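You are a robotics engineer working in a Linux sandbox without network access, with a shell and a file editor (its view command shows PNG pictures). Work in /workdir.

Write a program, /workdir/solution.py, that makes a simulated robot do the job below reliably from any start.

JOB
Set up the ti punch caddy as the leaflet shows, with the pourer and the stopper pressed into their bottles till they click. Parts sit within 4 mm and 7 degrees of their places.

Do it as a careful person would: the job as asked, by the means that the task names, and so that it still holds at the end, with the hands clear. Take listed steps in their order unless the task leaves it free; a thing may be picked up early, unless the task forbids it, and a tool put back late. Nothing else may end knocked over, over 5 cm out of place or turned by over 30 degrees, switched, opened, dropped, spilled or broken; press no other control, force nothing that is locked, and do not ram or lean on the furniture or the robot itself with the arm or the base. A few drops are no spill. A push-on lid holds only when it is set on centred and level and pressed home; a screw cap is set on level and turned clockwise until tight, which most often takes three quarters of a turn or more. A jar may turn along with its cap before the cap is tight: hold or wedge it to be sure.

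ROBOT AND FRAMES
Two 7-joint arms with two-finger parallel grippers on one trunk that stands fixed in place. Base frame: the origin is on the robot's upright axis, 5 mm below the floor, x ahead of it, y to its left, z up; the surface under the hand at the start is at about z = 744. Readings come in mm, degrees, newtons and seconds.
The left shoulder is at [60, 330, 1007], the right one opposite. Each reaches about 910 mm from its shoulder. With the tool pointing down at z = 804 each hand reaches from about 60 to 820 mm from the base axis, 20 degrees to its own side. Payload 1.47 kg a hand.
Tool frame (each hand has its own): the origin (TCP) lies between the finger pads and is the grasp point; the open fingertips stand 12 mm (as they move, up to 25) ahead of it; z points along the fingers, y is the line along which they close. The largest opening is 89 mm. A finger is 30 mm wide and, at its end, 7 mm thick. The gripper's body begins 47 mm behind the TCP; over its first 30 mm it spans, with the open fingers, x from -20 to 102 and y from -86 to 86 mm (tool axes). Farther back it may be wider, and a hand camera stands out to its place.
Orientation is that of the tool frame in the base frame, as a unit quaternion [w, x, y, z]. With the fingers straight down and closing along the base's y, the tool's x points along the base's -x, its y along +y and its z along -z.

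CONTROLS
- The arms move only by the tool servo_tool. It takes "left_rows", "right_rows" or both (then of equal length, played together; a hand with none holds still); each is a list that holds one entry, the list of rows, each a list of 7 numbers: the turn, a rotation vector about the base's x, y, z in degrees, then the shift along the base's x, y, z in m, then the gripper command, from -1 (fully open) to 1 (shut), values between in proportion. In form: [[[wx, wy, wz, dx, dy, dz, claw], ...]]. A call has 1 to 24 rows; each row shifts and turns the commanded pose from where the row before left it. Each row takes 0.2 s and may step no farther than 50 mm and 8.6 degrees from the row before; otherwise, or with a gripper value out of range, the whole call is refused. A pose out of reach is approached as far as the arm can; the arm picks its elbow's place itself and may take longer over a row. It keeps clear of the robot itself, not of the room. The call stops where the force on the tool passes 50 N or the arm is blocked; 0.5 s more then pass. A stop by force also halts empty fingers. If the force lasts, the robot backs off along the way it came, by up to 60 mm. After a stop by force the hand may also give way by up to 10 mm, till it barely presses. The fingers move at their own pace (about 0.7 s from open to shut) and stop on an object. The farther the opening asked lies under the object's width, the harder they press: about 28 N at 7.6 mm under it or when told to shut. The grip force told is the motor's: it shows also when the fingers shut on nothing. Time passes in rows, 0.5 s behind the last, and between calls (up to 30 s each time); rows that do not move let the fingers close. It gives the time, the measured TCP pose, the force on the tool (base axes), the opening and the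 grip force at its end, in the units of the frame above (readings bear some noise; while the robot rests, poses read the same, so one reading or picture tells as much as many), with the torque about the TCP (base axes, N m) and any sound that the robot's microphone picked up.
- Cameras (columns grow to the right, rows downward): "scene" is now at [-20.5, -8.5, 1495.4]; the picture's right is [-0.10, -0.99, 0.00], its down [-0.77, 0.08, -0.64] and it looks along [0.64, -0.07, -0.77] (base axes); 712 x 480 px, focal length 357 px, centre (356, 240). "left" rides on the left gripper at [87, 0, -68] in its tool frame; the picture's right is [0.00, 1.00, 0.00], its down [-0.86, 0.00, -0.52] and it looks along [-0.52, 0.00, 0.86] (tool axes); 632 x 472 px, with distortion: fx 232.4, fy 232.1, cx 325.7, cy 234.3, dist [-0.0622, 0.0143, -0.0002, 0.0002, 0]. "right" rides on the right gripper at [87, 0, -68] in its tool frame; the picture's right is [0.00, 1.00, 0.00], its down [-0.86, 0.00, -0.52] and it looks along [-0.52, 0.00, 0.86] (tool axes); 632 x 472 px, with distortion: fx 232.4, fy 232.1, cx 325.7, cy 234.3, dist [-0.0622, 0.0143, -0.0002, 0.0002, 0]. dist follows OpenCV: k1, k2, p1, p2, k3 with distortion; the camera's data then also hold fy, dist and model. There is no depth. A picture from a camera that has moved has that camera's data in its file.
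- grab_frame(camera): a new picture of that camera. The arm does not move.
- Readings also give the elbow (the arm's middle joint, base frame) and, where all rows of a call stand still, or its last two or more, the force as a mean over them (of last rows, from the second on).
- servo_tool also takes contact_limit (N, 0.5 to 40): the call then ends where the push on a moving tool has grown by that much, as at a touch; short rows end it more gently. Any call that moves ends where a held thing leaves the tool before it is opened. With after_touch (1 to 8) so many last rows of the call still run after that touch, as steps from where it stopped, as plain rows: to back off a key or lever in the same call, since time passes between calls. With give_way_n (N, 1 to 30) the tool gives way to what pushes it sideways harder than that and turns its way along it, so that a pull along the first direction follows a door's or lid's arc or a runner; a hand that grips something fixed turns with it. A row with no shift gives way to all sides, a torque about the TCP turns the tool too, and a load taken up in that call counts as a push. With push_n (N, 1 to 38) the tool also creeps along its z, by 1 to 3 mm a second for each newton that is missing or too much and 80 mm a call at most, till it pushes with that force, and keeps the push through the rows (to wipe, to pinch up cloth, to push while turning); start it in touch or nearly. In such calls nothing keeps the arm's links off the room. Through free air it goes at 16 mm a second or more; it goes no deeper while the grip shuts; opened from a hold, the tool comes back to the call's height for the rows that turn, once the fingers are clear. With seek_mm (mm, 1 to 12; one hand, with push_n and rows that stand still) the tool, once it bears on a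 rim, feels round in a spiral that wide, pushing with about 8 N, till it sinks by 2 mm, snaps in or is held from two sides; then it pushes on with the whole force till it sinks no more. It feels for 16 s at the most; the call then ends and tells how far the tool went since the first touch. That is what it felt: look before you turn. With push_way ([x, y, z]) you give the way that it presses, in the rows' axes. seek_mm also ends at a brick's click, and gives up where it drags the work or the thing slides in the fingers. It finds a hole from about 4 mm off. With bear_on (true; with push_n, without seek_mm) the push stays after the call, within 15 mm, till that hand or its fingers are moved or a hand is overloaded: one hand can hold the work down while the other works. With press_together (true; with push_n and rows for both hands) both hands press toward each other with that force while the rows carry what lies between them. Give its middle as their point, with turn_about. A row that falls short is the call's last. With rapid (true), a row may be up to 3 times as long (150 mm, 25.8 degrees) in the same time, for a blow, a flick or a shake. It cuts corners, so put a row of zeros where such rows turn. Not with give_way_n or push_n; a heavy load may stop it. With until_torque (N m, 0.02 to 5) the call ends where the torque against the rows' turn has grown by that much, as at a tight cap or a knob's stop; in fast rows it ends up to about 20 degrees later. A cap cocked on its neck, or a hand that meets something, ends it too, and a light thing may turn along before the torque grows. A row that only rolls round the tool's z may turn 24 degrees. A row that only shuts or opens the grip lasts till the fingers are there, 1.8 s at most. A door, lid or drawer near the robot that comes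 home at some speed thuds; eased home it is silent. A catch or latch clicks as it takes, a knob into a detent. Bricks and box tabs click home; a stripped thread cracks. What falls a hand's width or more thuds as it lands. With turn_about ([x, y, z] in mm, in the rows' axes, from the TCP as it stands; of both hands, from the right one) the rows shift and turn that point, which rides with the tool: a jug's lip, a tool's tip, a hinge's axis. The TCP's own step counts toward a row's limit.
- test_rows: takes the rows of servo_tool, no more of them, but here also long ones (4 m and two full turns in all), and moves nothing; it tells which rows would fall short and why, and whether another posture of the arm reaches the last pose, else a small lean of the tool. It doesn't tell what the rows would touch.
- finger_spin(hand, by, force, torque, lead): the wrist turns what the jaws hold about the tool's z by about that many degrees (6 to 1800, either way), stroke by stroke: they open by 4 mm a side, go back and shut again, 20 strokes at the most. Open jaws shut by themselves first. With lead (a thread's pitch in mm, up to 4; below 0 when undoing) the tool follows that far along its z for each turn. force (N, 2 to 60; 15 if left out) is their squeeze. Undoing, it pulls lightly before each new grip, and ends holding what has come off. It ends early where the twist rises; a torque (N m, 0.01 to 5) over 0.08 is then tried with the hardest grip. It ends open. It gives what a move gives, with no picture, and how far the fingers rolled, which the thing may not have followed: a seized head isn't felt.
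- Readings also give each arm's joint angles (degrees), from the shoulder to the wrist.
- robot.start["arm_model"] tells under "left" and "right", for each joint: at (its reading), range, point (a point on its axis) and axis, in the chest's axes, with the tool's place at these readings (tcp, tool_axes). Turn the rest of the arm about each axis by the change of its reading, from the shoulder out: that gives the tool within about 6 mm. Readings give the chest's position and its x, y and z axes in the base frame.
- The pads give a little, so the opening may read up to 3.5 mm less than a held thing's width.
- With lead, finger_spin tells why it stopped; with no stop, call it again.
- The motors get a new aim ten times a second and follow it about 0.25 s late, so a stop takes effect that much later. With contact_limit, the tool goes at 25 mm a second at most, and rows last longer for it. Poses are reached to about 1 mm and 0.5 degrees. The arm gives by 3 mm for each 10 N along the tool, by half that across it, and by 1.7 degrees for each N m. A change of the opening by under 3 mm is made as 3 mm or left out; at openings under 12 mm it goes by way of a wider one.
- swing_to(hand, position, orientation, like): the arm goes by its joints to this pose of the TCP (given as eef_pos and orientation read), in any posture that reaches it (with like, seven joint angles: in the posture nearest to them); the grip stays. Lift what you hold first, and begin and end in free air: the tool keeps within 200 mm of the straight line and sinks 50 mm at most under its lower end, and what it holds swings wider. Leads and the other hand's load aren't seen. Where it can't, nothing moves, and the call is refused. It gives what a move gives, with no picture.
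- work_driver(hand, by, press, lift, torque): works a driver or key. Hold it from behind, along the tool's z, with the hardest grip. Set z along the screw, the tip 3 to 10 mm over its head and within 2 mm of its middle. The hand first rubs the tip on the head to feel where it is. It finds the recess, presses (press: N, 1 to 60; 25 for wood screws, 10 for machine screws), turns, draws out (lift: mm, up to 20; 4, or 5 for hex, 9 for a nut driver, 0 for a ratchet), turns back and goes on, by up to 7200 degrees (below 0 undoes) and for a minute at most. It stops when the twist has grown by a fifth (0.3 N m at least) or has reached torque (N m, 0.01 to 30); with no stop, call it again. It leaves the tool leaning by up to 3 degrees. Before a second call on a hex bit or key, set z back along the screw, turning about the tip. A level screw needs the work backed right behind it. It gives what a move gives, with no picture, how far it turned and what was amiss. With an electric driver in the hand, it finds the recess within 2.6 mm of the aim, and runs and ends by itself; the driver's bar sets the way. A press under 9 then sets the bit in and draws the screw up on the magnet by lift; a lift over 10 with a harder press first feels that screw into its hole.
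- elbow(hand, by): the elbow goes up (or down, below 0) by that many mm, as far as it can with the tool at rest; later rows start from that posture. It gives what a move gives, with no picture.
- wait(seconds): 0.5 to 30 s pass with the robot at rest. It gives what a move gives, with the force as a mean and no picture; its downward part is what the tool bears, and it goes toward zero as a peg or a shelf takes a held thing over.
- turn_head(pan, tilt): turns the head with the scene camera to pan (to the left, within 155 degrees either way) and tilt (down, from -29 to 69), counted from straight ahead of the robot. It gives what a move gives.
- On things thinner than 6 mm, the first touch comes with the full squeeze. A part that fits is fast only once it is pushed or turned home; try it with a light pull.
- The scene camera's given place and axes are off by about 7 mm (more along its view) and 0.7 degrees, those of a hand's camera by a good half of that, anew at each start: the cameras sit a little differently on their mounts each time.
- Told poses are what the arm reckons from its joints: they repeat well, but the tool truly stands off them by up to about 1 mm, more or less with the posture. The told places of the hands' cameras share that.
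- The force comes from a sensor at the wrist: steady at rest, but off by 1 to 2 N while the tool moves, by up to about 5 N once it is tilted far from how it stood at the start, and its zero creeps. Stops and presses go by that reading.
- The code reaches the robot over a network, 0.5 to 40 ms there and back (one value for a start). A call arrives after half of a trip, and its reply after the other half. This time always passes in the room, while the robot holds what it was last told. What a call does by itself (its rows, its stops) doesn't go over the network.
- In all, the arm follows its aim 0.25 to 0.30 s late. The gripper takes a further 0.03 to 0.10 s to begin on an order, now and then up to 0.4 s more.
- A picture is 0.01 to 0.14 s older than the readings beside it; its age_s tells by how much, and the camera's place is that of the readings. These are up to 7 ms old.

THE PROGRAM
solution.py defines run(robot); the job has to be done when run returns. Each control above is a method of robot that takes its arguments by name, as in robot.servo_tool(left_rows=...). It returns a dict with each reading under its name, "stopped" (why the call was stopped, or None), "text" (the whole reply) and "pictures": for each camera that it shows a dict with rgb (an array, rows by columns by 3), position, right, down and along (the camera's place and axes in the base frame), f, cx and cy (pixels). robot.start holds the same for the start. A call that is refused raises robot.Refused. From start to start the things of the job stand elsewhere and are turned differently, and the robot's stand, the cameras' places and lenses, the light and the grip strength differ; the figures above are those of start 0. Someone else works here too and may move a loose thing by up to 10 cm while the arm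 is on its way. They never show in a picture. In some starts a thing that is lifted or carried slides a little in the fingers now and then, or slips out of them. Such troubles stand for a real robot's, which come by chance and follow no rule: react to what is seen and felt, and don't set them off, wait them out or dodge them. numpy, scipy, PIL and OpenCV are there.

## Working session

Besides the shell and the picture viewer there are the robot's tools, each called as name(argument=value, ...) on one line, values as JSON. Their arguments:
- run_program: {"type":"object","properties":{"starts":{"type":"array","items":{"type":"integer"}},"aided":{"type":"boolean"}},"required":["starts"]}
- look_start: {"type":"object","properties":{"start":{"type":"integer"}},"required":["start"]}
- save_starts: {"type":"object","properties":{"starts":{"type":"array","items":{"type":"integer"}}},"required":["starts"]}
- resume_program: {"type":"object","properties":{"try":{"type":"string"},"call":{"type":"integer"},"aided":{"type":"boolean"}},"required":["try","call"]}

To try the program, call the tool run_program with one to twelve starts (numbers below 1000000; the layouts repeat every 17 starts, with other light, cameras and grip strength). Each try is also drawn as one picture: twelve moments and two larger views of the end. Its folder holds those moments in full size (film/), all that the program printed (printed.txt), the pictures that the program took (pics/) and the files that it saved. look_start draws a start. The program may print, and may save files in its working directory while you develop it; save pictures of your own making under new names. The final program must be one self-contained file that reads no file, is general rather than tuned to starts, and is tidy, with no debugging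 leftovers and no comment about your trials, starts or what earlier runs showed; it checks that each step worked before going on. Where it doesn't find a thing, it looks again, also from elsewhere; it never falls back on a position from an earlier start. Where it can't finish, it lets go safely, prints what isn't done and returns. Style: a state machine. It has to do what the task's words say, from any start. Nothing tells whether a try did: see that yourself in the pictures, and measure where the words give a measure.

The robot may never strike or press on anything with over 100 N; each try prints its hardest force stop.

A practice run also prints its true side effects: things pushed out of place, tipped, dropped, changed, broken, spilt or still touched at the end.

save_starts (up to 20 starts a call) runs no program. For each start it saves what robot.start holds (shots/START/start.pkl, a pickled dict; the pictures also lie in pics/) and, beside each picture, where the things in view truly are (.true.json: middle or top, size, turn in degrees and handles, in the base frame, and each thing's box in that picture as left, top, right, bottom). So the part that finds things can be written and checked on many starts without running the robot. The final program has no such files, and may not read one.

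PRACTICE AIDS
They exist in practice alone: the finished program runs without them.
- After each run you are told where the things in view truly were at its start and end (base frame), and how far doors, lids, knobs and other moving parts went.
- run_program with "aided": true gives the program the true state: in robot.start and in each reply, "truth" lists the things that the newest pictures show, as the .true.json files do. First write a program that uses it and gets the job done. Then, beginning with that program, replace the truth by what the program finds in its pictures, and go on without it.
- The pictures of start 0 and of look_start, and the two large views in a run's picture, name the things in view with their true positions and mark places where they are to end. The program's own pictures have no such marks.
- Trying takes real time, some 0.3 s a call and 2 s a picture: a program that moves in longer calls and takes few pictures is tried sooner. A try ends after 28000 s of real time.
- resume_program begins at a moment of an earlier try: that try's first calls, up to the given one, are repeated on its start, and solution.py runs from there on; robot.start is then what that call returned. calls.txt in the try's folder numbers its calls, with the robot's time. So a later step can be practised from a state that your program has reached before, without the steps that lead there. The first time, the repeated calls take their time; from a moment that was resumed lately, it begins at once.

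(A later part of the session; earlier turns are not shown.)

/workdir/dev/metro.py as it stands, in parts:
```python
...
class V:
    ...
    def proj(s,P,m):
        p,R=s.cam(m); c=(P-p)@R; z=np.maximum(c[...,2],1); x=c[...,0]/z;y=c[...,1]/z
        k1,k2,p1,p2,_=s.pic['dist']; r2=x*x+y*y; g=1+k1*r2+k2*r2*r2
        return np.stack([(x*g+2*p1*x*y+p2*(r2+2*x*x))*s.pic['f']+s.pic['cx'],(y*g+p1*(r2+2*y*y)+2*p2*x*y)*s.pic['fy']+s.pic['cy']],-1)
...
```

```bash
cd /workdir && cat dev/metro.py dev/m2.py dev/m3.py
```

```text
import pickle,numpy as np,cv2,sys
sys.path.insert(0,'/workdir/dev')
from base0 import *
np.set_printoptions(precision=2,suppress=True,linewidth=170)
MP=np.array([87.5,0.3,-68.7]); MR=np.array([[0,-.856,-.517],[1,0,0],[0,-.517,.856]]); MR=Rot.from_matrix(MR).as_matrix()
class V:
    def __init__(s,rec,use_cam=True):
        s.name,s.h,(p,R),s.w,pic=rec
        s.rgb=pic['rgb']; s.img=cv2.GaussianBlur(s.rgb.astype(np.float32),(0,0),0.5)
        s.Rc=Rot.from_matrix(np.c_[pic['right'],pic['down'],pic['along']]).as_matrix()
        s.Rt=s.Rc@MR.T
        s.pc=pic['position'] if use_cam else p+s.Rt@MP
        s.pt=s.pc-s.Rt@MP; s.ptold=p; s.pic=pic
    def cam(s,m):
        return s.pc+s.Rc@m[:3], s.Rc@Rot.from_rotvec(np.radians(m[3:6])).as_matrix()
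    def proj(s,P,m):
        p,R=s.cam(m); c=(P-p)@R; z=np.maximum(c[...,2],1); x=c[...,0]/z;y=c[...,1]/z
        k1,k2,p1,p2,_=s.pic['dist']; r2=x*x+y*y; g=1+k1*r2+k2*r2*r2
        return np.stack([(x*g+2*p1*x*y+p2*(r2+2*x*x))*s.pic['f']+s.pic['cx'],(y*g+p1*(r2+2*y*y)+2*p2*x*y)*s.pic['fy']+s.pic['cy']],-1)
    def ray(s,uv,m):
        p,R=s.cam(m); K=np.array([[s.pic['f'],0,s.pic['cx']],[0,s.pic['fy'],s.pic['cy']],[0,0,1]])
        n=cv2.undistortPointsIter(np.array(uv,float).reshape(-1,1,2),K,s.pic['dist'],None,None,(3,50,1e-9))[:,0]
        return p,np.c_[n,np.ones(len(n))]@R.T
def seg(a,b,n,e=.06):
    a=np.array(a,float);b=np.array(b,float);t=np.linspace(e,1-e,n)[:,None]
    return a+(b-a)*t,np.tile((b-a)/np.linalg.norm(b-a),(n,1))
def circ(c,r,n):
    a=np.arange(n)*2*np.pi/n
    return np.array(c)+r*np.c_[np.cos(a),np.sin(a),0*a],np.c_[-np.sin(a),np.cos(a),0*a]
def cat(L): return np.vstack([l[0] for l in L]),np.vstack([l[1] for l in L])
def search(img,uv,n,reach):
    t=np.arange(-reach-1,reach+1.01,.5); tan=np.c_[-n[:,1],n[:,0]]
    prof=0
    for o in(-1,0,1):
        g=(uv+o*tan)[:,None]+n[:,None]*t[None,:,None]
        prof=prof+cv2.remap(img,g[...,0].astype(np.float32),g[...,1].astype(np.float32),cv2.INTER_CUBIC,borderMode=cv2.BORDER_REPLICATE)/3
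    g=np.linalg.norm(prof[:,2:]-prof[:,:-2],axis=2); t=t[1:-1]
    pk=(g[:,1:-1]>=g[:,2:])&(g[:,1:-1]>=g[:,:-2])
    k=np.argmax(pk*g[:,1:-1]*np.exp(-(t[1:-1]/reach)**2),1)+1; i=np.arange(len(k))
    a,b,c=g[i,k-1],g[i,k],g[i,k+1]
    return t[k]+.25*np.clip((a-c)/np.minimum(a-2*b+c,-1e-6),-1,1),b*pk[i,k-1]
def fit(curves,x0,sig,reaches=(6,4,2.5,2,1.5,1.5),mask=True,gmin=6,show=None):
    x=np.array(x0,float);x0=x.copy();sig=np.array(sig,float)
    for reach in reaches:
        C=curves(x);N=[];Q=[];W=[]
        for v,uv,uv2 in C:
            t=uv2-uv;t/=np.linalg.norm(t,axis=1)[:,None]+1e-9;n=np.c_[t[:,1],-t[:,0]]
            uvc=np.clip(uv,-50,1000)
            d,g=search(v.img,uvc,n,reach)
            ok=(uv[:,0]>5)&(uv[:,0]<626)&(uv[:,1]>5)&(uv[:,1]<466)&(g>gmin)
            if mask: ok&=~((uv[:,1]>395)|((uv[:,1]>262)&(abs(uv[:,0]-328)>78)&(abs(uv[:,0]-328)<125+(uv[:,1]-262)*1.2)))
            N.append(n);Q.append(uv+n*d[:,None]);W.append(ok*np.minimum(g/20,1))
        N=np.vstack(N);Q=np.vstack(Q);W=np.hstack(W)
        res=lambda x:np.where(W>0,((np.vstack([c[1] for c in curves(x)])-Q)*N).sum(1),0)
        r=res(x);J=np.stack([(res(x+1e-3*e)-r)/1e-3 for e in np.eye(len(x))],1)
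        dx=0*x
        for it in range(8):
            w=W/(1+((r+J@dx)/(reach/4))**2)**2/.5**2
            H=J.T@(J*w[:,None])+np.diag(1/sig**2)
            dx=-np.linalg.solve(H,J.T@(w*r)+(x-x0)/sig**2)
        x=x+dx
    r=res(x); print('n',(W>0).sum(),'med',np.median(abs(r[W>0])).round(3),'inl',(abs(r[W>0])<.7).mean().round(2))
    return x,np.sqrt(np.diag(np.linalg.inv(H)))
def draw(C,fn,crop=None,sc=2,cols=2):
    ims=[]
    for v,uv,_ in C:
        if crop is None: x0,y0,x1,y1=0,0,632,472
        elif np.isscalar(crop):
            c=((uv.min(0)+uv.max(0))/2).astype(int); x0,y0,x1,y1=c[0]-crop,c[1]-crop,c[0]+crop,c[1]+crop
        else: x0,y0,x1,y1=crop
        im=cv2.warpAffine(v.rgb,np.array([[sc,0,-x0*sc],[0,sc,-y0*sc]],float),((x1-x0)*sc,(y1-y0)*sc),flags=cv2.INTER_CUBIC)
        for u in np.clip((uv-[x0,y0])*sc,-9,5000): cv2.circle(im,(int(round(u[0])),int(round(u[1]))),1,(0,255,255),-1)
        ims.append(im)
    while len(ims)%cols: ims.append(0*ims[0])
    cv2.imwrite(fn,np.vstack([np.hstack(ims[i:i+cols]) for i in range(0,len(ims),cols)])[...,::-1])
L5=pickle.load(open('/workdir/runs/005_start6/log.pkl','rb'));L6=pickle.load(open('/workdir/runs/006_start6/log.pkl','rb'))
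def rect(a,b,z,n1=30,n2=10): return [seg((-a,-b,z),(a,-b,z),n1),seg((a,-b,z),(a,b,z),n2),seg((a,b,z),(-a,b,z),n1),seg((-a,b,z),(-a,-b,z),n2)]
from metro import *
def finger(w,zt,f):
    a,b,c,t0,k,bx=f;L=[]
    for s in(-1,1):
        y=s*(w/2+k)
        L+=[seg((-9,y,zt-a),(9,y,zt-a),10),seg((-b,y,zt-8),(-b,y,zt-36),14),seg((c,y+s*3,zt),(c,y+s*6,zt),4),seg((c,y+s*(t0),zt-2),(c,y+s*(t0),zt-14),8)]
    L.append(seg((bx,-20,-47),(bx,20,-47),14))
    return cat(L)
if __name__=='__main__':
  for use_cam in (False,):
    Vs=[V(r,use_cam) for r in L6+L5[19:]]; Vs=[v for i,v in enumerate(Vs) if i in(0,6,7,8,9,10,12,13,16,17,18,19,20,21,24)]
    Fs=[V(r) for r in [L6[14],L6[11],L6[12],L6[1],L5[20],L5[19],L6[17]]+L5[14:18]]
    xp=np.load('x6.npy')
    def curves(x):
        h=x[19:29].reshape(5,2); g=x[29:35].reshape(3,2); d=x[35:39]
        P,T=cat(rect(168+d[0],45+d[1],38)+[circ((a,0,38),r,24 if r>10 else 10) for a,r in h]); R=rot('z',x[15]); P=P@R.T+[x[13],x[14],x[12]];T=T@R.T
        P2,T2=cat(rect(90+d[2],26+d[3],30,16,6)+[circ((a,0,30),r,10) for a,r in g]); R=rot('z',x[18]); P=np.vstack([P,P2@R.T+[x[16],x[17],x[12]]]);T=np.vstack([T,T2@R.T])
        C=[]
        sc=lambda uv:(uv-[325.7,234.3])*(1+x[50]/100)+[325.7,234.3]+x[51:53]
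        for i,v in enumerate(Vs):
            m=x[:6] if v.h=='left' else x[6:12]; e=x[53+6*i:59+6*i]; m=m+np.r_[v.Rc.T@e[:3],v.Rc.T@e[3:]]
            uv=sc(v.proj(P,m));uv2=sc(v.proj(P+.1*T,m))
            C.append((v,uv,uv2))
        for i,v in enumerate(Fs):
            m=x[:6] if v.h=='left' else x[6:12]
            P,T=finger(v.w,x[45+max(0,i-6)],x[39:45]);P=P@v.Rt.T+v.pt;T=T@v.Rt.T
            C.append((v,sc(v.proj(P,m)),sc(v.proj(P+.1*T,m))))
        return C
    xp[33:35]=65,4
    x0=np.r_[xp,0,15,16,7,.0,31,12,19,22,23.5,24.5,0,0,0,np.zeros(6*len(Vs))]
    sig=[4,4,4,.5,.5,.5]*2+[2]*7+[3]*16+[1]*4+[1,1,1,1,1,5]+[2]*5+[.01,.01,.01]+[.7,.7,.7,.1,.1,.1]*len(Vs)
    x,s=fit(curves,x0,sig,(8,6,4,2.5,2,1.5,1.5,1.5),mask=False)
    print(x[:6],x[6:12],x[12:19],x[19:29],x[29:39],x[39:45],x[45:53],s[:13],s[39:53],sep='\n'); e=x[53:].reshape(-1,6); print(e.std(0))

  np.save('x6b.npy',x)
  C=curves(x);draw([C[i] for i in(15,19,23,25)],'/tmp/a.png',crop=(190,245,470,435),sc=2)
from metro import *
xb=np.load('x6b.npy'); M={'left':xb[:6],'right':xb[6:12]}; TZ=xb[12]
def unit(v): return v/np.linalg.norm(v,axis=-1,keepdims=True)
def outline(pieces,eye,counts=None):
    P=[];T=[];own=[];hulls=[]
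    mid=np.mean([p[0] for p in pieces],0); f=unit(mid-eye); e1=unit(np.cross(f,[.3,.5,.8])); e2=np.cross(f,e1); D=np.linalg.norm(mid-eye)
    flat=lambda X:(np.c_[(X-eye)@e1,(X-eye)@e2]*D/((X-eye)@f)[:,None]).astype(np.float32)
    for k,(a,b,ra,rb,n) in enumerate(pieces):
        a=np.array(a,float);b=np.array(b,float);l=np.linalg.norm(b-a);u=(b-a)/l
        h=(eye-a)@u; v=eye-a-h*u; d=np.linalg.norm(v); v/=d; w=np.cross(u,v)
        c=np.clip((ra+(rb-ra)*h/l)/d,-1,1); sn=np.sqrt(1-c*c)
        for s in(-1,1):
            m=c*v+s*sn*w; p,t=seg(a+ra*m,b+rb*m,n,.15);P.append(p);T.append(t);own+=[k]*n
        an=np.arange(24)*np.pi/12; ring=np.cos(an)[:,None]*v+np.sin(an)[:,None]*w
        rings=np.vstack([a+ra*ring,b+rb*ring]);P.append(rings);T.append(np.vstack([np.cross(u,ring)]*2));own+=[k]*48
        hulls.append(cv2.convexHull(flat(rings)))
    P=np.vstack(P);T=np.vstack(T)
    if counts is not None: return P,T,counts
    F=flat(P)
    keep=np.array([all(cv2.pointPolygonTest(hl,(float(q[0]),float(q[1])),True)<(0.03 if j==o else -.5) for j,hl in enumerate(hulls)) for q,o in zip(F,own)])
    return P,T,keep
def go(name,recs,model,x0,sig,crop,sc,reaches=(5,3,2,1.5,1.5)):
    Vs=[V(r,False) for r in recs]; n=len(x0); x=np.r_[x0,np.zeros(3*len(Vs))]; sig=list(sig)+[.4]*3*len(Vs)
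    for rep in range(2):
        keeps={}
        def curves(x):
            p,R,pcs=model(x[:n]);C=[]
            for i,v in enumerate(Vs):
                m=M[v.h]+np.r_[x[n+3*i:n+3*i+3],0,0,0]
                P,T,keeps[i]=outline(pcs,R.T@(v.cam(m)[0]-p),keeps.get(i));P=P[keeps[i]]@R.T+p;T=T[keeps[i]]@R.T
                C.append((v,v.proj(P,m),v.proj(P+.1*T,m)))
            return C
        x[n:]=0
        x,s=fit(curves,x,sig,reaches if rep==0 else (2,1.5,1.5),gmin=4)
    print(name,x[:n]); draw(curves(x),f'/tmp/{name}.png',crop,sc,len(Vs)); return x[:n]
Z=lambda z:(0,0,z)
def lying(x): return np.array(x[:3]),rot('z',x[3])@rot('y',90+x[4])@rot('z',x[5])
if __name__=='__main__':
    go('pourer',[L6[i] for i in(1,2,3,4)],lambda x:(*lying(x),[(Z(x[6]),Z(x[6]+3),x[7]-2,x[7],2),(Z(x[6]+3),Z(0),x[7],x[7],8),(Z(0),Z(x[8]),x[9],x[9],8),(Z(x[8]),Z(x[10]),x[9],4,4),(Z(x[10]),Z(x[11]),x[12],x[12],12),(Z(x[11]),(x[13],0,x[14]),x[12],x[15],10)]),
       [467,-57,753,-213+360,0,30,-18,7,13,13,18,43,3.3,13,61,2.2] if 0 else [472,-86,753,147,0,-35,-18,7,13,13,18,43,3.3,13,61,2.2],[5,5,1,10,2,30]+[1]*10,80,2,(8,5,3,2,1.5))
    go('stopper',[L6[i] for i in(4,5,1,3)],lambda x:(*lying(x),[(Z(x[6]),Z(x[6]+3),x[10],x[7],2),(Z(x[6]+3),Z(0),x[7],x[7],8),(Z(0),Z(x[8]-2),x[9],x[9],8),(Z(x[8]-2),Z(x[8]),x[9],x[11],1)]),
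       [471,-178,752,-37,0,0,-14,6,15,12,5,10.5],[5,5,1,10,2,.01]+[1]*6,40,4)
    def stick(x):
        pc=[(Z(0),Z(4),x[10],x[7],2),(Z(4),Z(x[6]),x[7],x[7],30)]
        for k in range(5):
            a=k*2*np.pi/5; pc.append((Z(x[6]),(x[8]*np.cos(a),x[8]*np.sin(a),x[9]),2.2,1.7,5))
        return (*lying(x),pc)
    go('stick',[L6[i] for i in(13,14,12,6)],stick,[723,-79,744,-70,-3,0,186,3.5,15,192,2.5],[5,5,1,10,2,20]+[1]*5,160,1)
    def bottle(x): return np.array([x[0],x[1],TZ]),np.eye(3),[(Z(0),Z(x[2]),x[3],x[3],20),(Z(x[2]),Z(x[4]),x[3],x[5],2),(Z(x[6]),Z(x[7]),x[8],x[8],10)]
    go('syrup',[L6[i] for i in(10,11,9,20)],bottle,[641,-301,75,21,100,10,103,125,10.5],[3,3]+[2]*7,80,2)
    go('rum',[L6[i] for i in(20,19,0)]+[L5[19]],bottle,[770,56,110,26,140,12,145,170,12.5],[3,3]+[2]*7,160,1)
    def glass(x): return np.array([x[0],x[1],TZ]),np.eye(3),[(Z(0),Z(x[2]),x[3],x[4],20)]
    go('glass',[L5[i] for i in(19,20,21,22)],glass,[756,297,70,22,28],[3,3]+[2]*3,80,2)
    cv2.imwrite('/tmp/a.png',np.vstack([cv2.imread(f'/tmp/{n}.png') for n in('pourer','stopper','stick','syrup','glass')]))
```

```bash
cd /workdir && ls runs runs/011_start0 runs/011_start0/pics && cat dev/c1.py && python3 -c "
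import pickle
l,t=pickle.load(open('runs/011_start0/log.pkl','rb'))
for k,v in t.items(): print(v)
print(l[0][1]); print({k:(v if k!='rgb' else v.shape) for k,v in l[0][2].items()})
import numpy as np,cv2
ims=[x[2]['rgb'] for x in l]
cv2.imwrite('/tmp/a.png',np.vstack([np.hstack(ims[i:i+2]) for i in (0,2,4,6)])[...,::-1])
"
```

```text
runs:
002_start1
003_start6
005_start6
006_start6
007_start6
008_start6
009_start6
010_start6
011_start0
011_start1
011_start2
011_start3
011_start4
011_start5
011_start6
011_start7
011_start8
012_start10
012_start11
012_start12
012_start13
012_start14
012_start15
012_start16
012_start33
012_start9

runs/011_start0:
calls.txt
film
film.png
log.pkl
pics
printed.txt
solution.py

runs/011_start0/pics:
000_left.json
000_left.png
000_right.json
000_right.png
000_scene.json
000_scene.png
008_left.json
008_left.png
010_left.json
010_left.png
012_left.json
012_left.png
014_left.json
014_left.png
017_right.json
017_right.png
019_right.json
019_right.png
021_right.json
021_right.png
023_right.json
023_right.png
from metro import *
import glob
from kin import *
rows={}
for f in sorted(glob.glob('../runs/01[12]_start*/log.pkl')):
    L,T=pickle.load(open(f,'rb')); tz=T['punch caddy']['foot_top_z'][0]; out=[]
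    for h,r,pic in L:
        im=pic['rgb'].astype(float); m=(im[...,1]>1.12*im[...,0])&(im[...,1]>im[...,2]*.97)&(im[...,1]>40)
        out.append(np.median(im[m],0))
    out=np.array(out); a=np.log(out[:,0]/out[:,1]); b=np.log(out[:,2]/out[:,1])
    print(f.split('/')[2][4:],'G',out[:,1].astype(int),'a',(100*a).astype(int),'b',(100*b).astype(int), T['leaflet']['centre'] if 'leaflet' in T else None,T['leaflet']['yaw'] if 'leaflet' in T else None)
L,T=pickle.load(open('../runs/011_start5/log.pkl','rb')); h,r,pic=L[2]
v=V(('',h,(np.array(r[h+'_eef_pos']),None),89,pic)); t=T['leaflet']; F=shift(*t['centre'][:2],t['foot_top_z'][0])@turn('z',t['yaw'])
p,d=v.ray([[174,30],[486,5],[243,207],[432,187]],np.zeros(6))
for k,z in enumerate((265,265,2,2)): print(apply(inv(F),p+d[k]*(F[2,3]+z-p[2])/d[k][2]))
d0=pickle.load(open('../shots/16/start.pkl','rb')); v=V(('','left',(np.array(d0['left_eef_pos']),None),89,d0['pictures']['left'])); F=shift(447,67,741)@turn('z',96)
p,d=v.ray([[283,75],[304,214],[182,156],[221,95]],np.zeros(6))
for k,z in enumerate((2,2,263,2)): print(apply(inv(F),p+d[k]*(F[2,3]+z-p[2])/d[k][2]))
{'name': 'punch caddy', 'centre': [635.0, 257.0, 763.0], 'size': [336.0, 90.0, 38.0], 'yaw': -82.0, 'tilt': 0, 'foot_top_z': [744.0, 782.0]}
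{'name': 'small rum bottle', 'centre': [726.0, 35.0, 829.0], 'size': [52.0, 52.0, 170.0], 'yaw': 84.0, 'tilt': 0, 'foot_top_z': [744.0, 914.0]}
{'name': 'small syrup bottle', 'centre': [743.0, -349.0, 807.0], 'size': [42.0, 42.0, 125.0], 'yaw': 85.0, 'tilt': 0, 'foot_top_z': [744.0, 869.0]}
{'name': 'serving lime', 'centre': [459.0, -286.0, 756.0], 'size': [52.0, 52.0, 24.0], 'yaw': 174.0, 'tilt': 0, 'foot_top_z': [744.0, 768.0]}
{'name': 'small punch glass', 'centre': [426.0, 87.0, 779.0], 'size': [56.0, 56.0, 70.0], 'yaw': -135.0, 'tilt': 0, 'foot_top_z': [744.0, 815.0]}
{'name': 'forked swizzle stick', 'centre': [633.0, -396.0, 753.0], 'size': [30.0, 31.0, 194.0], 'yaw': 77.0, 'tilt': 87, 'foot_top_z': [732.0, 773.0]}
{'name': 'rum pourer', 'centre': [632.0, -189.0, 756.0], 'size': [28.0, 26.0, 80.0], 'yaw': 176.0, 'tilt': 90, 'foot_top_z': [738.0, 775.0]}
{'name': 'syrup stopper', 'centre': [787.0, -282.0, 756.0], 'size': [24.0, 24.0, 29.0], 'yaw': -145.0, 'tilt': 90, 'foot_top_z': [744.0, 768.0]}
{'name': 'drying block', 'centre': [703.0, -119.0, 759.0], 'size': [180.0, 52.0, 30.0], 'yaw': -119.0, 'tilt': 0, 'foot_top_z': [744.0, 774.0]}
{'name': 'leaflet', 'centre': [997.0, -98.0, 877.0], 'size': [420.0, 193.0, 265.0], 'yaw': -87.0, 'tilt': 0, 'foot_top_z': [744.0, 1010.0]}
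{'stopped': None, 'text': 'time: 14.5\nleft_eef_pos: [420.0, 380.1, 1110.0]\nleft_orientation: [0.0, 0.954, 0.0, 0.301]\nleft_ft_force: [-0.3, 0.3, 0.1]\nleft_wrist_torque: [-0.05, -0.05, -0.02]\nleft_gripper_width: 89.0\nleft_gripper_force: 0.1\nleft_joint angles: [-8.2, -49.5, -2.0, 147.0, 5.6, 48.1, -12.5]\nleft_elbow: [-127.1, 305.0, 1237.0]\nright_eef_pos: [420.2, -379.7, 1109.1]\nright_orientation: [0.001, 0.954, 0.0, 0.3]\nright_ft_force: [-0.4, 0.1, 0.3]\nright_wrist_torque: [-0.01, -0.01, 0.0]\nright_gripper_width: 89.0\nright_gripper_force: 0.0\nright_joint angles: [-9.3, -49.4, -1.2, 147.0, 6.6, 48.2, -13.3]\nright_elbow: [-126.0, -301.2, 1238.0]\nchest position: [0.1, -0.0, 1007.2]\nchest axes: [[1.0, 0.0, 0.0], [0.0, 1.0, 0.0], [0.0, 0.0, 1.0]]\nhead pan, tilt: [-6.0, 50.3]', 'time': 14.5, 'left_eef_pos': [420.0, 380.1, 1110.0], 'left_orientation': [0.0, 0.954, 0.0, 0.301], 'left_ft_force': [-0.3, 0.3, 0.1], 'left_wrist_torque': [-0.05, -0.05, -0.02], 'left_gripper_width': 89.0, 'left_gripper_force': 0.1, 'left_joint angles': [-8.2, -49.5, -2.0, 147.0, 5.6, 48.1, -12.5], 'left_elbow': [-127.1, 305.0, 1237.0], 'right_eef_pos': [420.2, -379.7, 1109.1], 'right_orientation': [0.001, 0.954, 0.0, 0.3], 'right_ft_force': [-0.4, 0.1, 0.3], 'right_wrist_torque': [-0.01, -0.01, 0.0], 'right_gripper_width': 89.0, 'right_gripper_force': 0.0, 'right_joint angles': [-9.3, -49.4, -1.2, 147.0, 6.6, 48.2, -13.3], 'right_elbow': [-126.0, -301.2, 1238.0], 'chest position': [0.1, -0.0, 1007.2], 'chest axes': [[1.0, 0.0, 0.0], [0.0, 1.0, 0.0], [0.0, 0.0, 1.0]], 'head pan, tilt': [-6.0, 50.3]}
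{'position': array([ 452.9,  379.6, 1216.2]), 'right': array([-4.e-04, -1.e+00,  2.e-04]), 'down': array([-9.977e-01,  3.000e-04, -6.740e-02]), 'along': array([ 6.740e-02, -2.000e-04, -9.977e-01]), 'f': 232.4, 'cx': 325.7, 'cy': 234.3, 'fy': 232.1, 'dist': array([-0.0622,  0.0143, -0.0002,  0.0002,  0.    ]), 'model': 'radial', 'age_s': 0.034, 'rgb': (472, 632, 3)}
```

View /tmp/a.png

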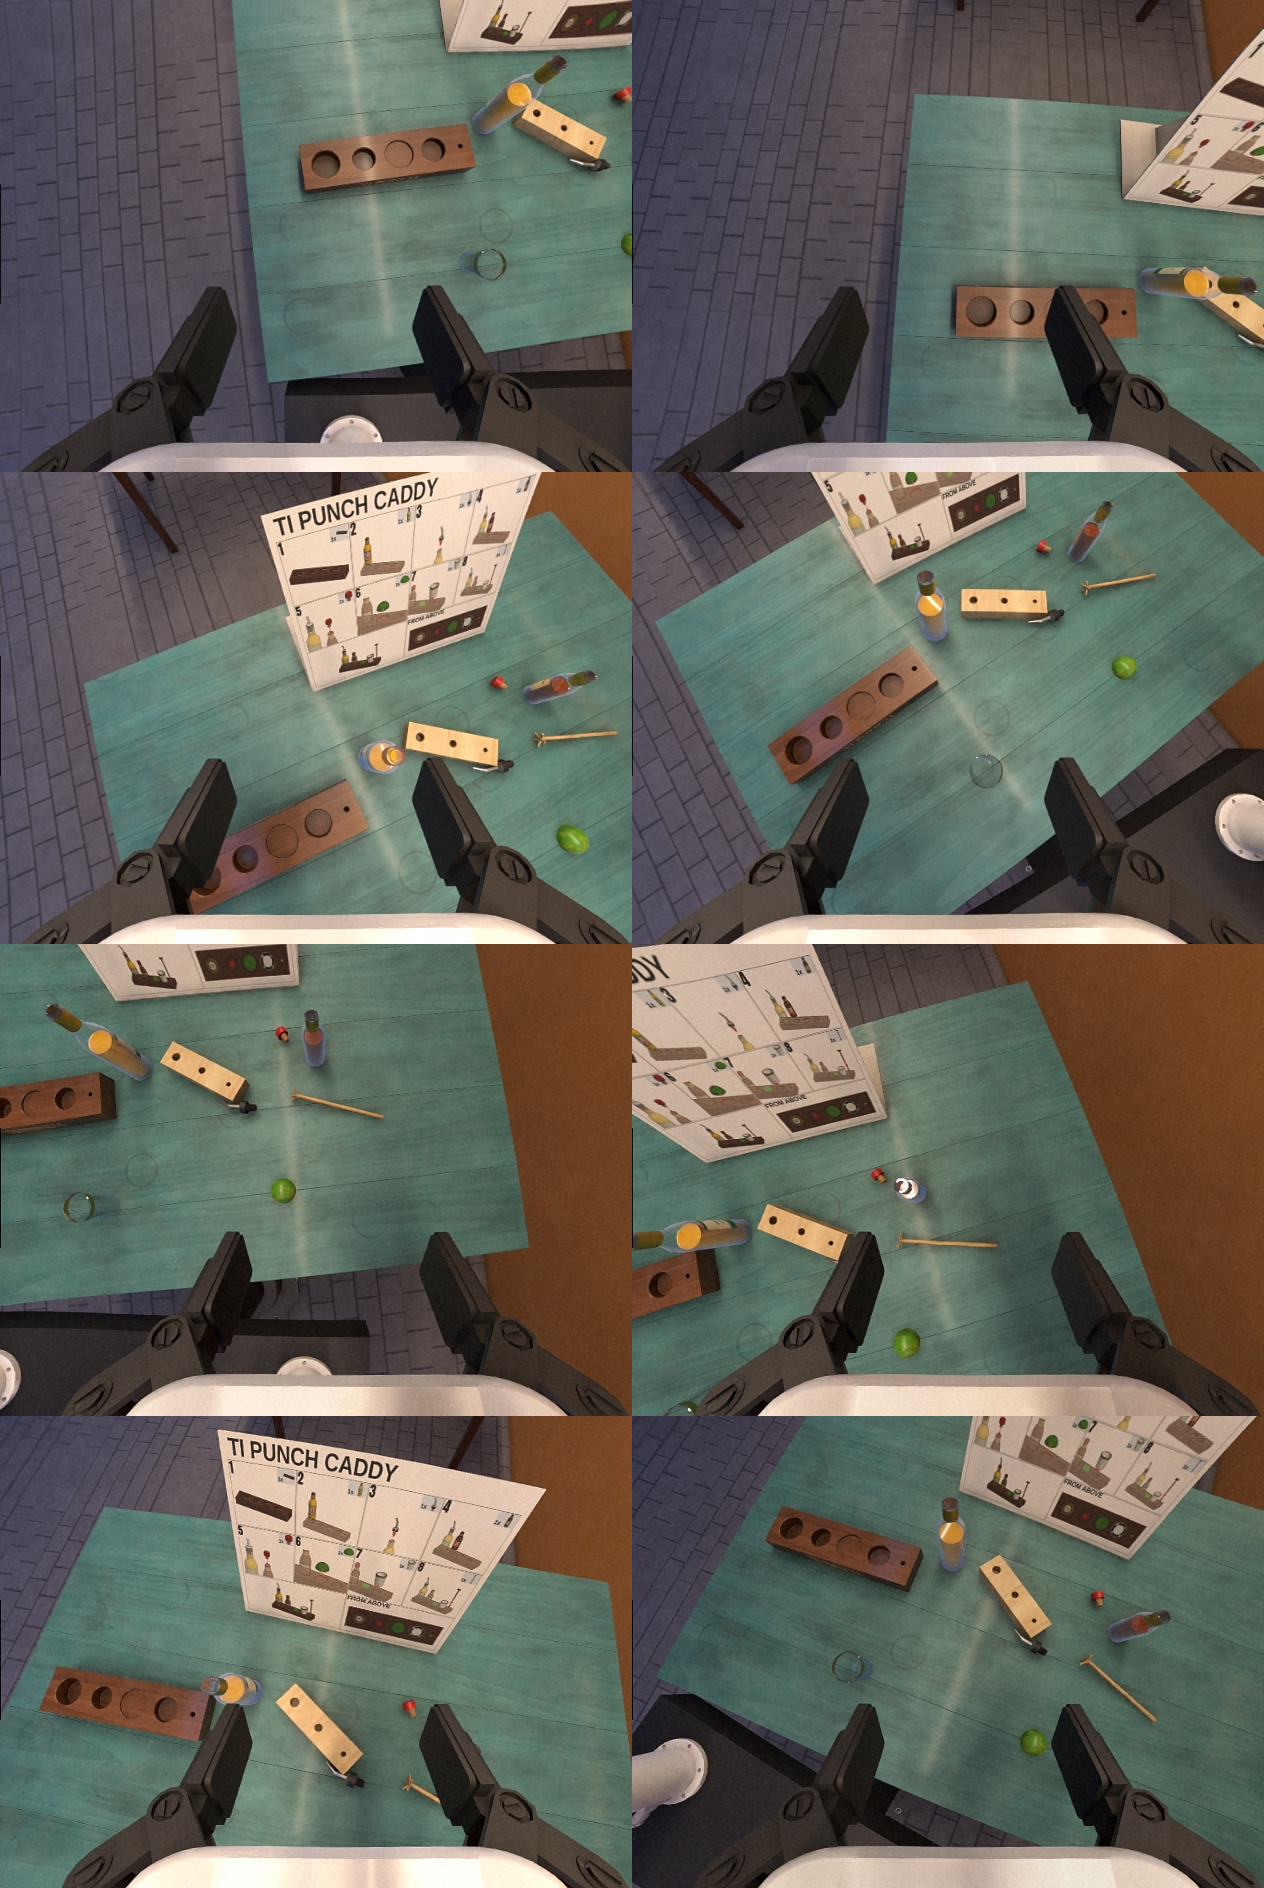

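```bash
cd /workdir && cat > dev/c2.py <<'E'
import pickle,glob,numpy as np,cv2,sys
sys.path.insert(0,'/workdir/dev')
from metro import V
names=['small rum bottle','small syrup bottle','rum pourer','syrup stopper','serving lime','small punch glass','forked swizzle stick','punch caddy','drying block']
rows=[]
fs=sorted(glob.glob('/workdir/runs/01[12]_start*/log.pkl'))
for n in names:
    row=[]
    for i,f in enumerate(fs[:16]):
        L,T=pickle.load(open(f,'rb'))
        if n==names[0]: print(f[-20:],L[0][2]['rgb'].shape,[ (p['f'],p['cx'],p['cy'],p['dist'][:2]) for p in (L[0][2],L[4][2])])
        best=None
        for h,r,pic in L:
            if n not in T: continue
            v=V(('',h,(np.array(r[h+'_eef_pos']),None),89,pic)); uv=v.proj(np.array(T[n]['centre']),np.zeros(6))
            d=np.linalg.norm(uv-[316,130])
            if best is None or d<best[0]: best=(d,uv,pic['rgb'])
        s=1.6 if 'bottle' in n or 'stick' in n or 'caddy' in n or 'block' in n else 2.4
        row.append(np.zeros((120,120,3),np.uint8) if best is None else cv2.warpAffine(best[2],np.array([[s,0,60-best[1][0]*s],[0,s,60-best[1][1]*s]]),(120,120),flags=cv2.INTER_CUBIC))
    rows.append(np.hstack(row))
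cv2.imwrite('/tmp/a.png',np.vstack(rows)[...,::-1])
E
python3 dev/c2.py
```

```text
s/011_start0/log.pkl (472, 632, 3) [(232.4, 325.7, 234.3, array([-0.06,  0.01])), (232.4, 325.7, 234.3, array([-0.06,  0.01]))]
s/011_start1/log.pkl (472, 632, 3) [(232.4, 325.7, 234.3, array([-0.06,  0.01])), (232.4, 325.7, 234.3, array([-0.06,  0.01]))]
s/011_start2/log.pkl (472, 632, 3) [(232.4, 325.7, 234.3, array([-0.06,  0.01])), (232.4, 325.7, 234.3, array([-0.06,  0.01]))]
s/011_start3/log.pkl (472, 632, 3) [(232.4, 325.7, 234.3, array([-0.06,  0.01])), (232.4, 325.7, 234.3, array([-0.06,  0.01]))]
s/011_start4/log.pkl (472, 632, 3) [(232.4, 325.7, 234.3, array([-0.06,  0.01])), (232.4, 325.7, 234.3, array([-0.06,  0.01]))]
s/011_start5/log.pkl (472, 632, 3) [(232.4, 325.7, 234.3, array([-0.06,  0.01])), (232.4, 325.7, 234.3, array([-0.06,  0.01]))]
s/011_start6/log.pkl (472, 632, 3) [(232.4, 325.7, 234.3, array([-0.06,  0.01])), (232.4, 325.7, 234.3, array([-0.06,  0.01]))]
s/011_start7/log.pkl (472, 632, 3) [(232.4, 325.7, 234.3, array([-0.06,  0.01])), (232.4, 325.7, 234.3, array([-0.06,  0.01]))]
s/011_start8/log.pkl (472, 632, 3) [(232.4, 325.7, 234.3, array([-0.06,  0.01])), (232.4, 325.7, 234.3, array([-0.06,  0.01]))]
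/012_start10/log.pkl (472, 632, 3) [(232.4, 325.7, 234.3, array([-0.06,  0.01])), (232.4, 325.7, 234.3, array([-0.06,  0.01]))]
/012_start11/log.pkl (472, 632, 3) [(232.4, 325.7, 234.3, array([-0.06,  0.01])), (232.4, 325.7, 234.3, array([-0.06,  0.01]))]
/012_start12/log.pkl (472, 632, 3) [(232.4, 325.7, 234.3, array([-0.06,  0.01])), (232.4, 325.7, 234.3, array([-0.06,  0.01]))]
/012_start13/log.pkl (472, 632, 3) [(232.4, 325.7, 234.3, array([-0.06,  0.01])), (232.4, 325.7, 234.3, array([-0.06,  0.01]))]
/012_start14/log.pkl (472, 632, 3) [(232.4, 325.7, 234.3, array([-0.06,  0.01])), (232.4, 325.7, 234.3, array([-0.06,  0.01]))]
/012_start15/log.pkl (472, 632, 3) [(232.4, 325.7, 234.3, array([-0.06,  0.01])), (232.4, 325.7, 234.3, array([-0.06,  0.01]))]
/012_start16/log.pkl (472, 632, 3) [(232.4, 325.7, 234.3, array([-0.06,  0.01])), (232.4, 325.7, 234.3, array([-0.06,  0.01]))]
```

View /tmp/a.png

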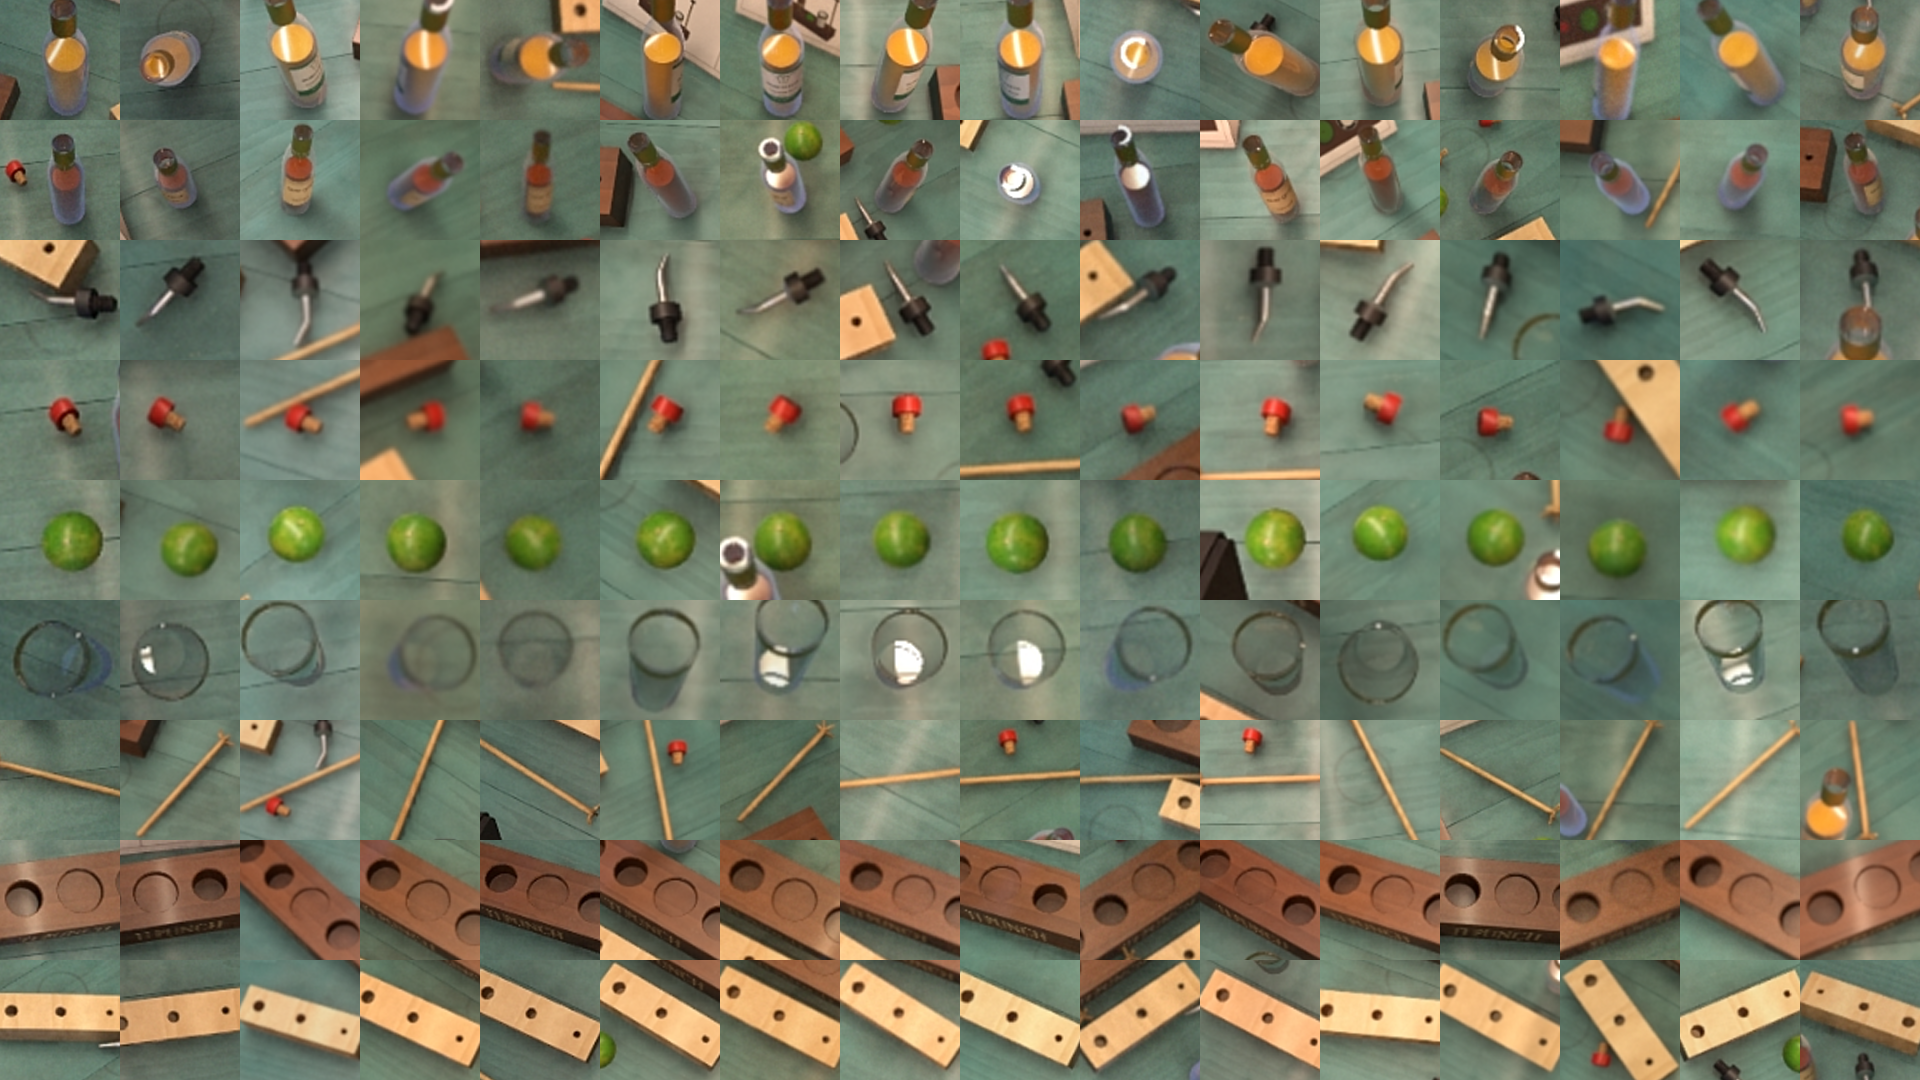

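```bash
cd /workdir && ls runs/007_start6/pics/*.png runs/008_start6/pics/*.png | tr '\n' ' ' && python3 -c "
import glob,cv2,numpy as np
fs=[f for f in sorted(glob.glob('runs/007_start6/pics/*.png')) if '000_' not in f and 'scene' not in f][:9]
ims=[cv2.imread(f) for f in fs]
while len(ims)%3: ims.append(0*ims[0])
cv2.imwrite('/tmp/a.png',np.vstack([np.hstack(ims[i:i+3]) for i in range(0,len(ims),3)]))
"
```

```text
runs/007_start6/pics/000_left.png runs/007_start6/pics/000_right.png runs/007_start6/pics/000_scene.png runs/007_start6/pics/026_left.png runs/007_start6/pics/032_left.png runs/007_start6/pics/035_left.png runs/007_start6/pics/038_left.png runs/007_start6/pics/041_left.png runs/007_start6/pics/051_right.png runs/007_start6/pics/054_right.png runs/007_start6/pics/058_right.png runs/008_start6/pics/062_right.png runs/008_start6/pics/068_right.png runs/008_start6/pics/074_right.png runs/008_start6/pics/079_right.png runs/008_start6/pics/081_right.png runs/008_start6/pics/095_right.png runs/008_start6/pics/098_right.png 
```

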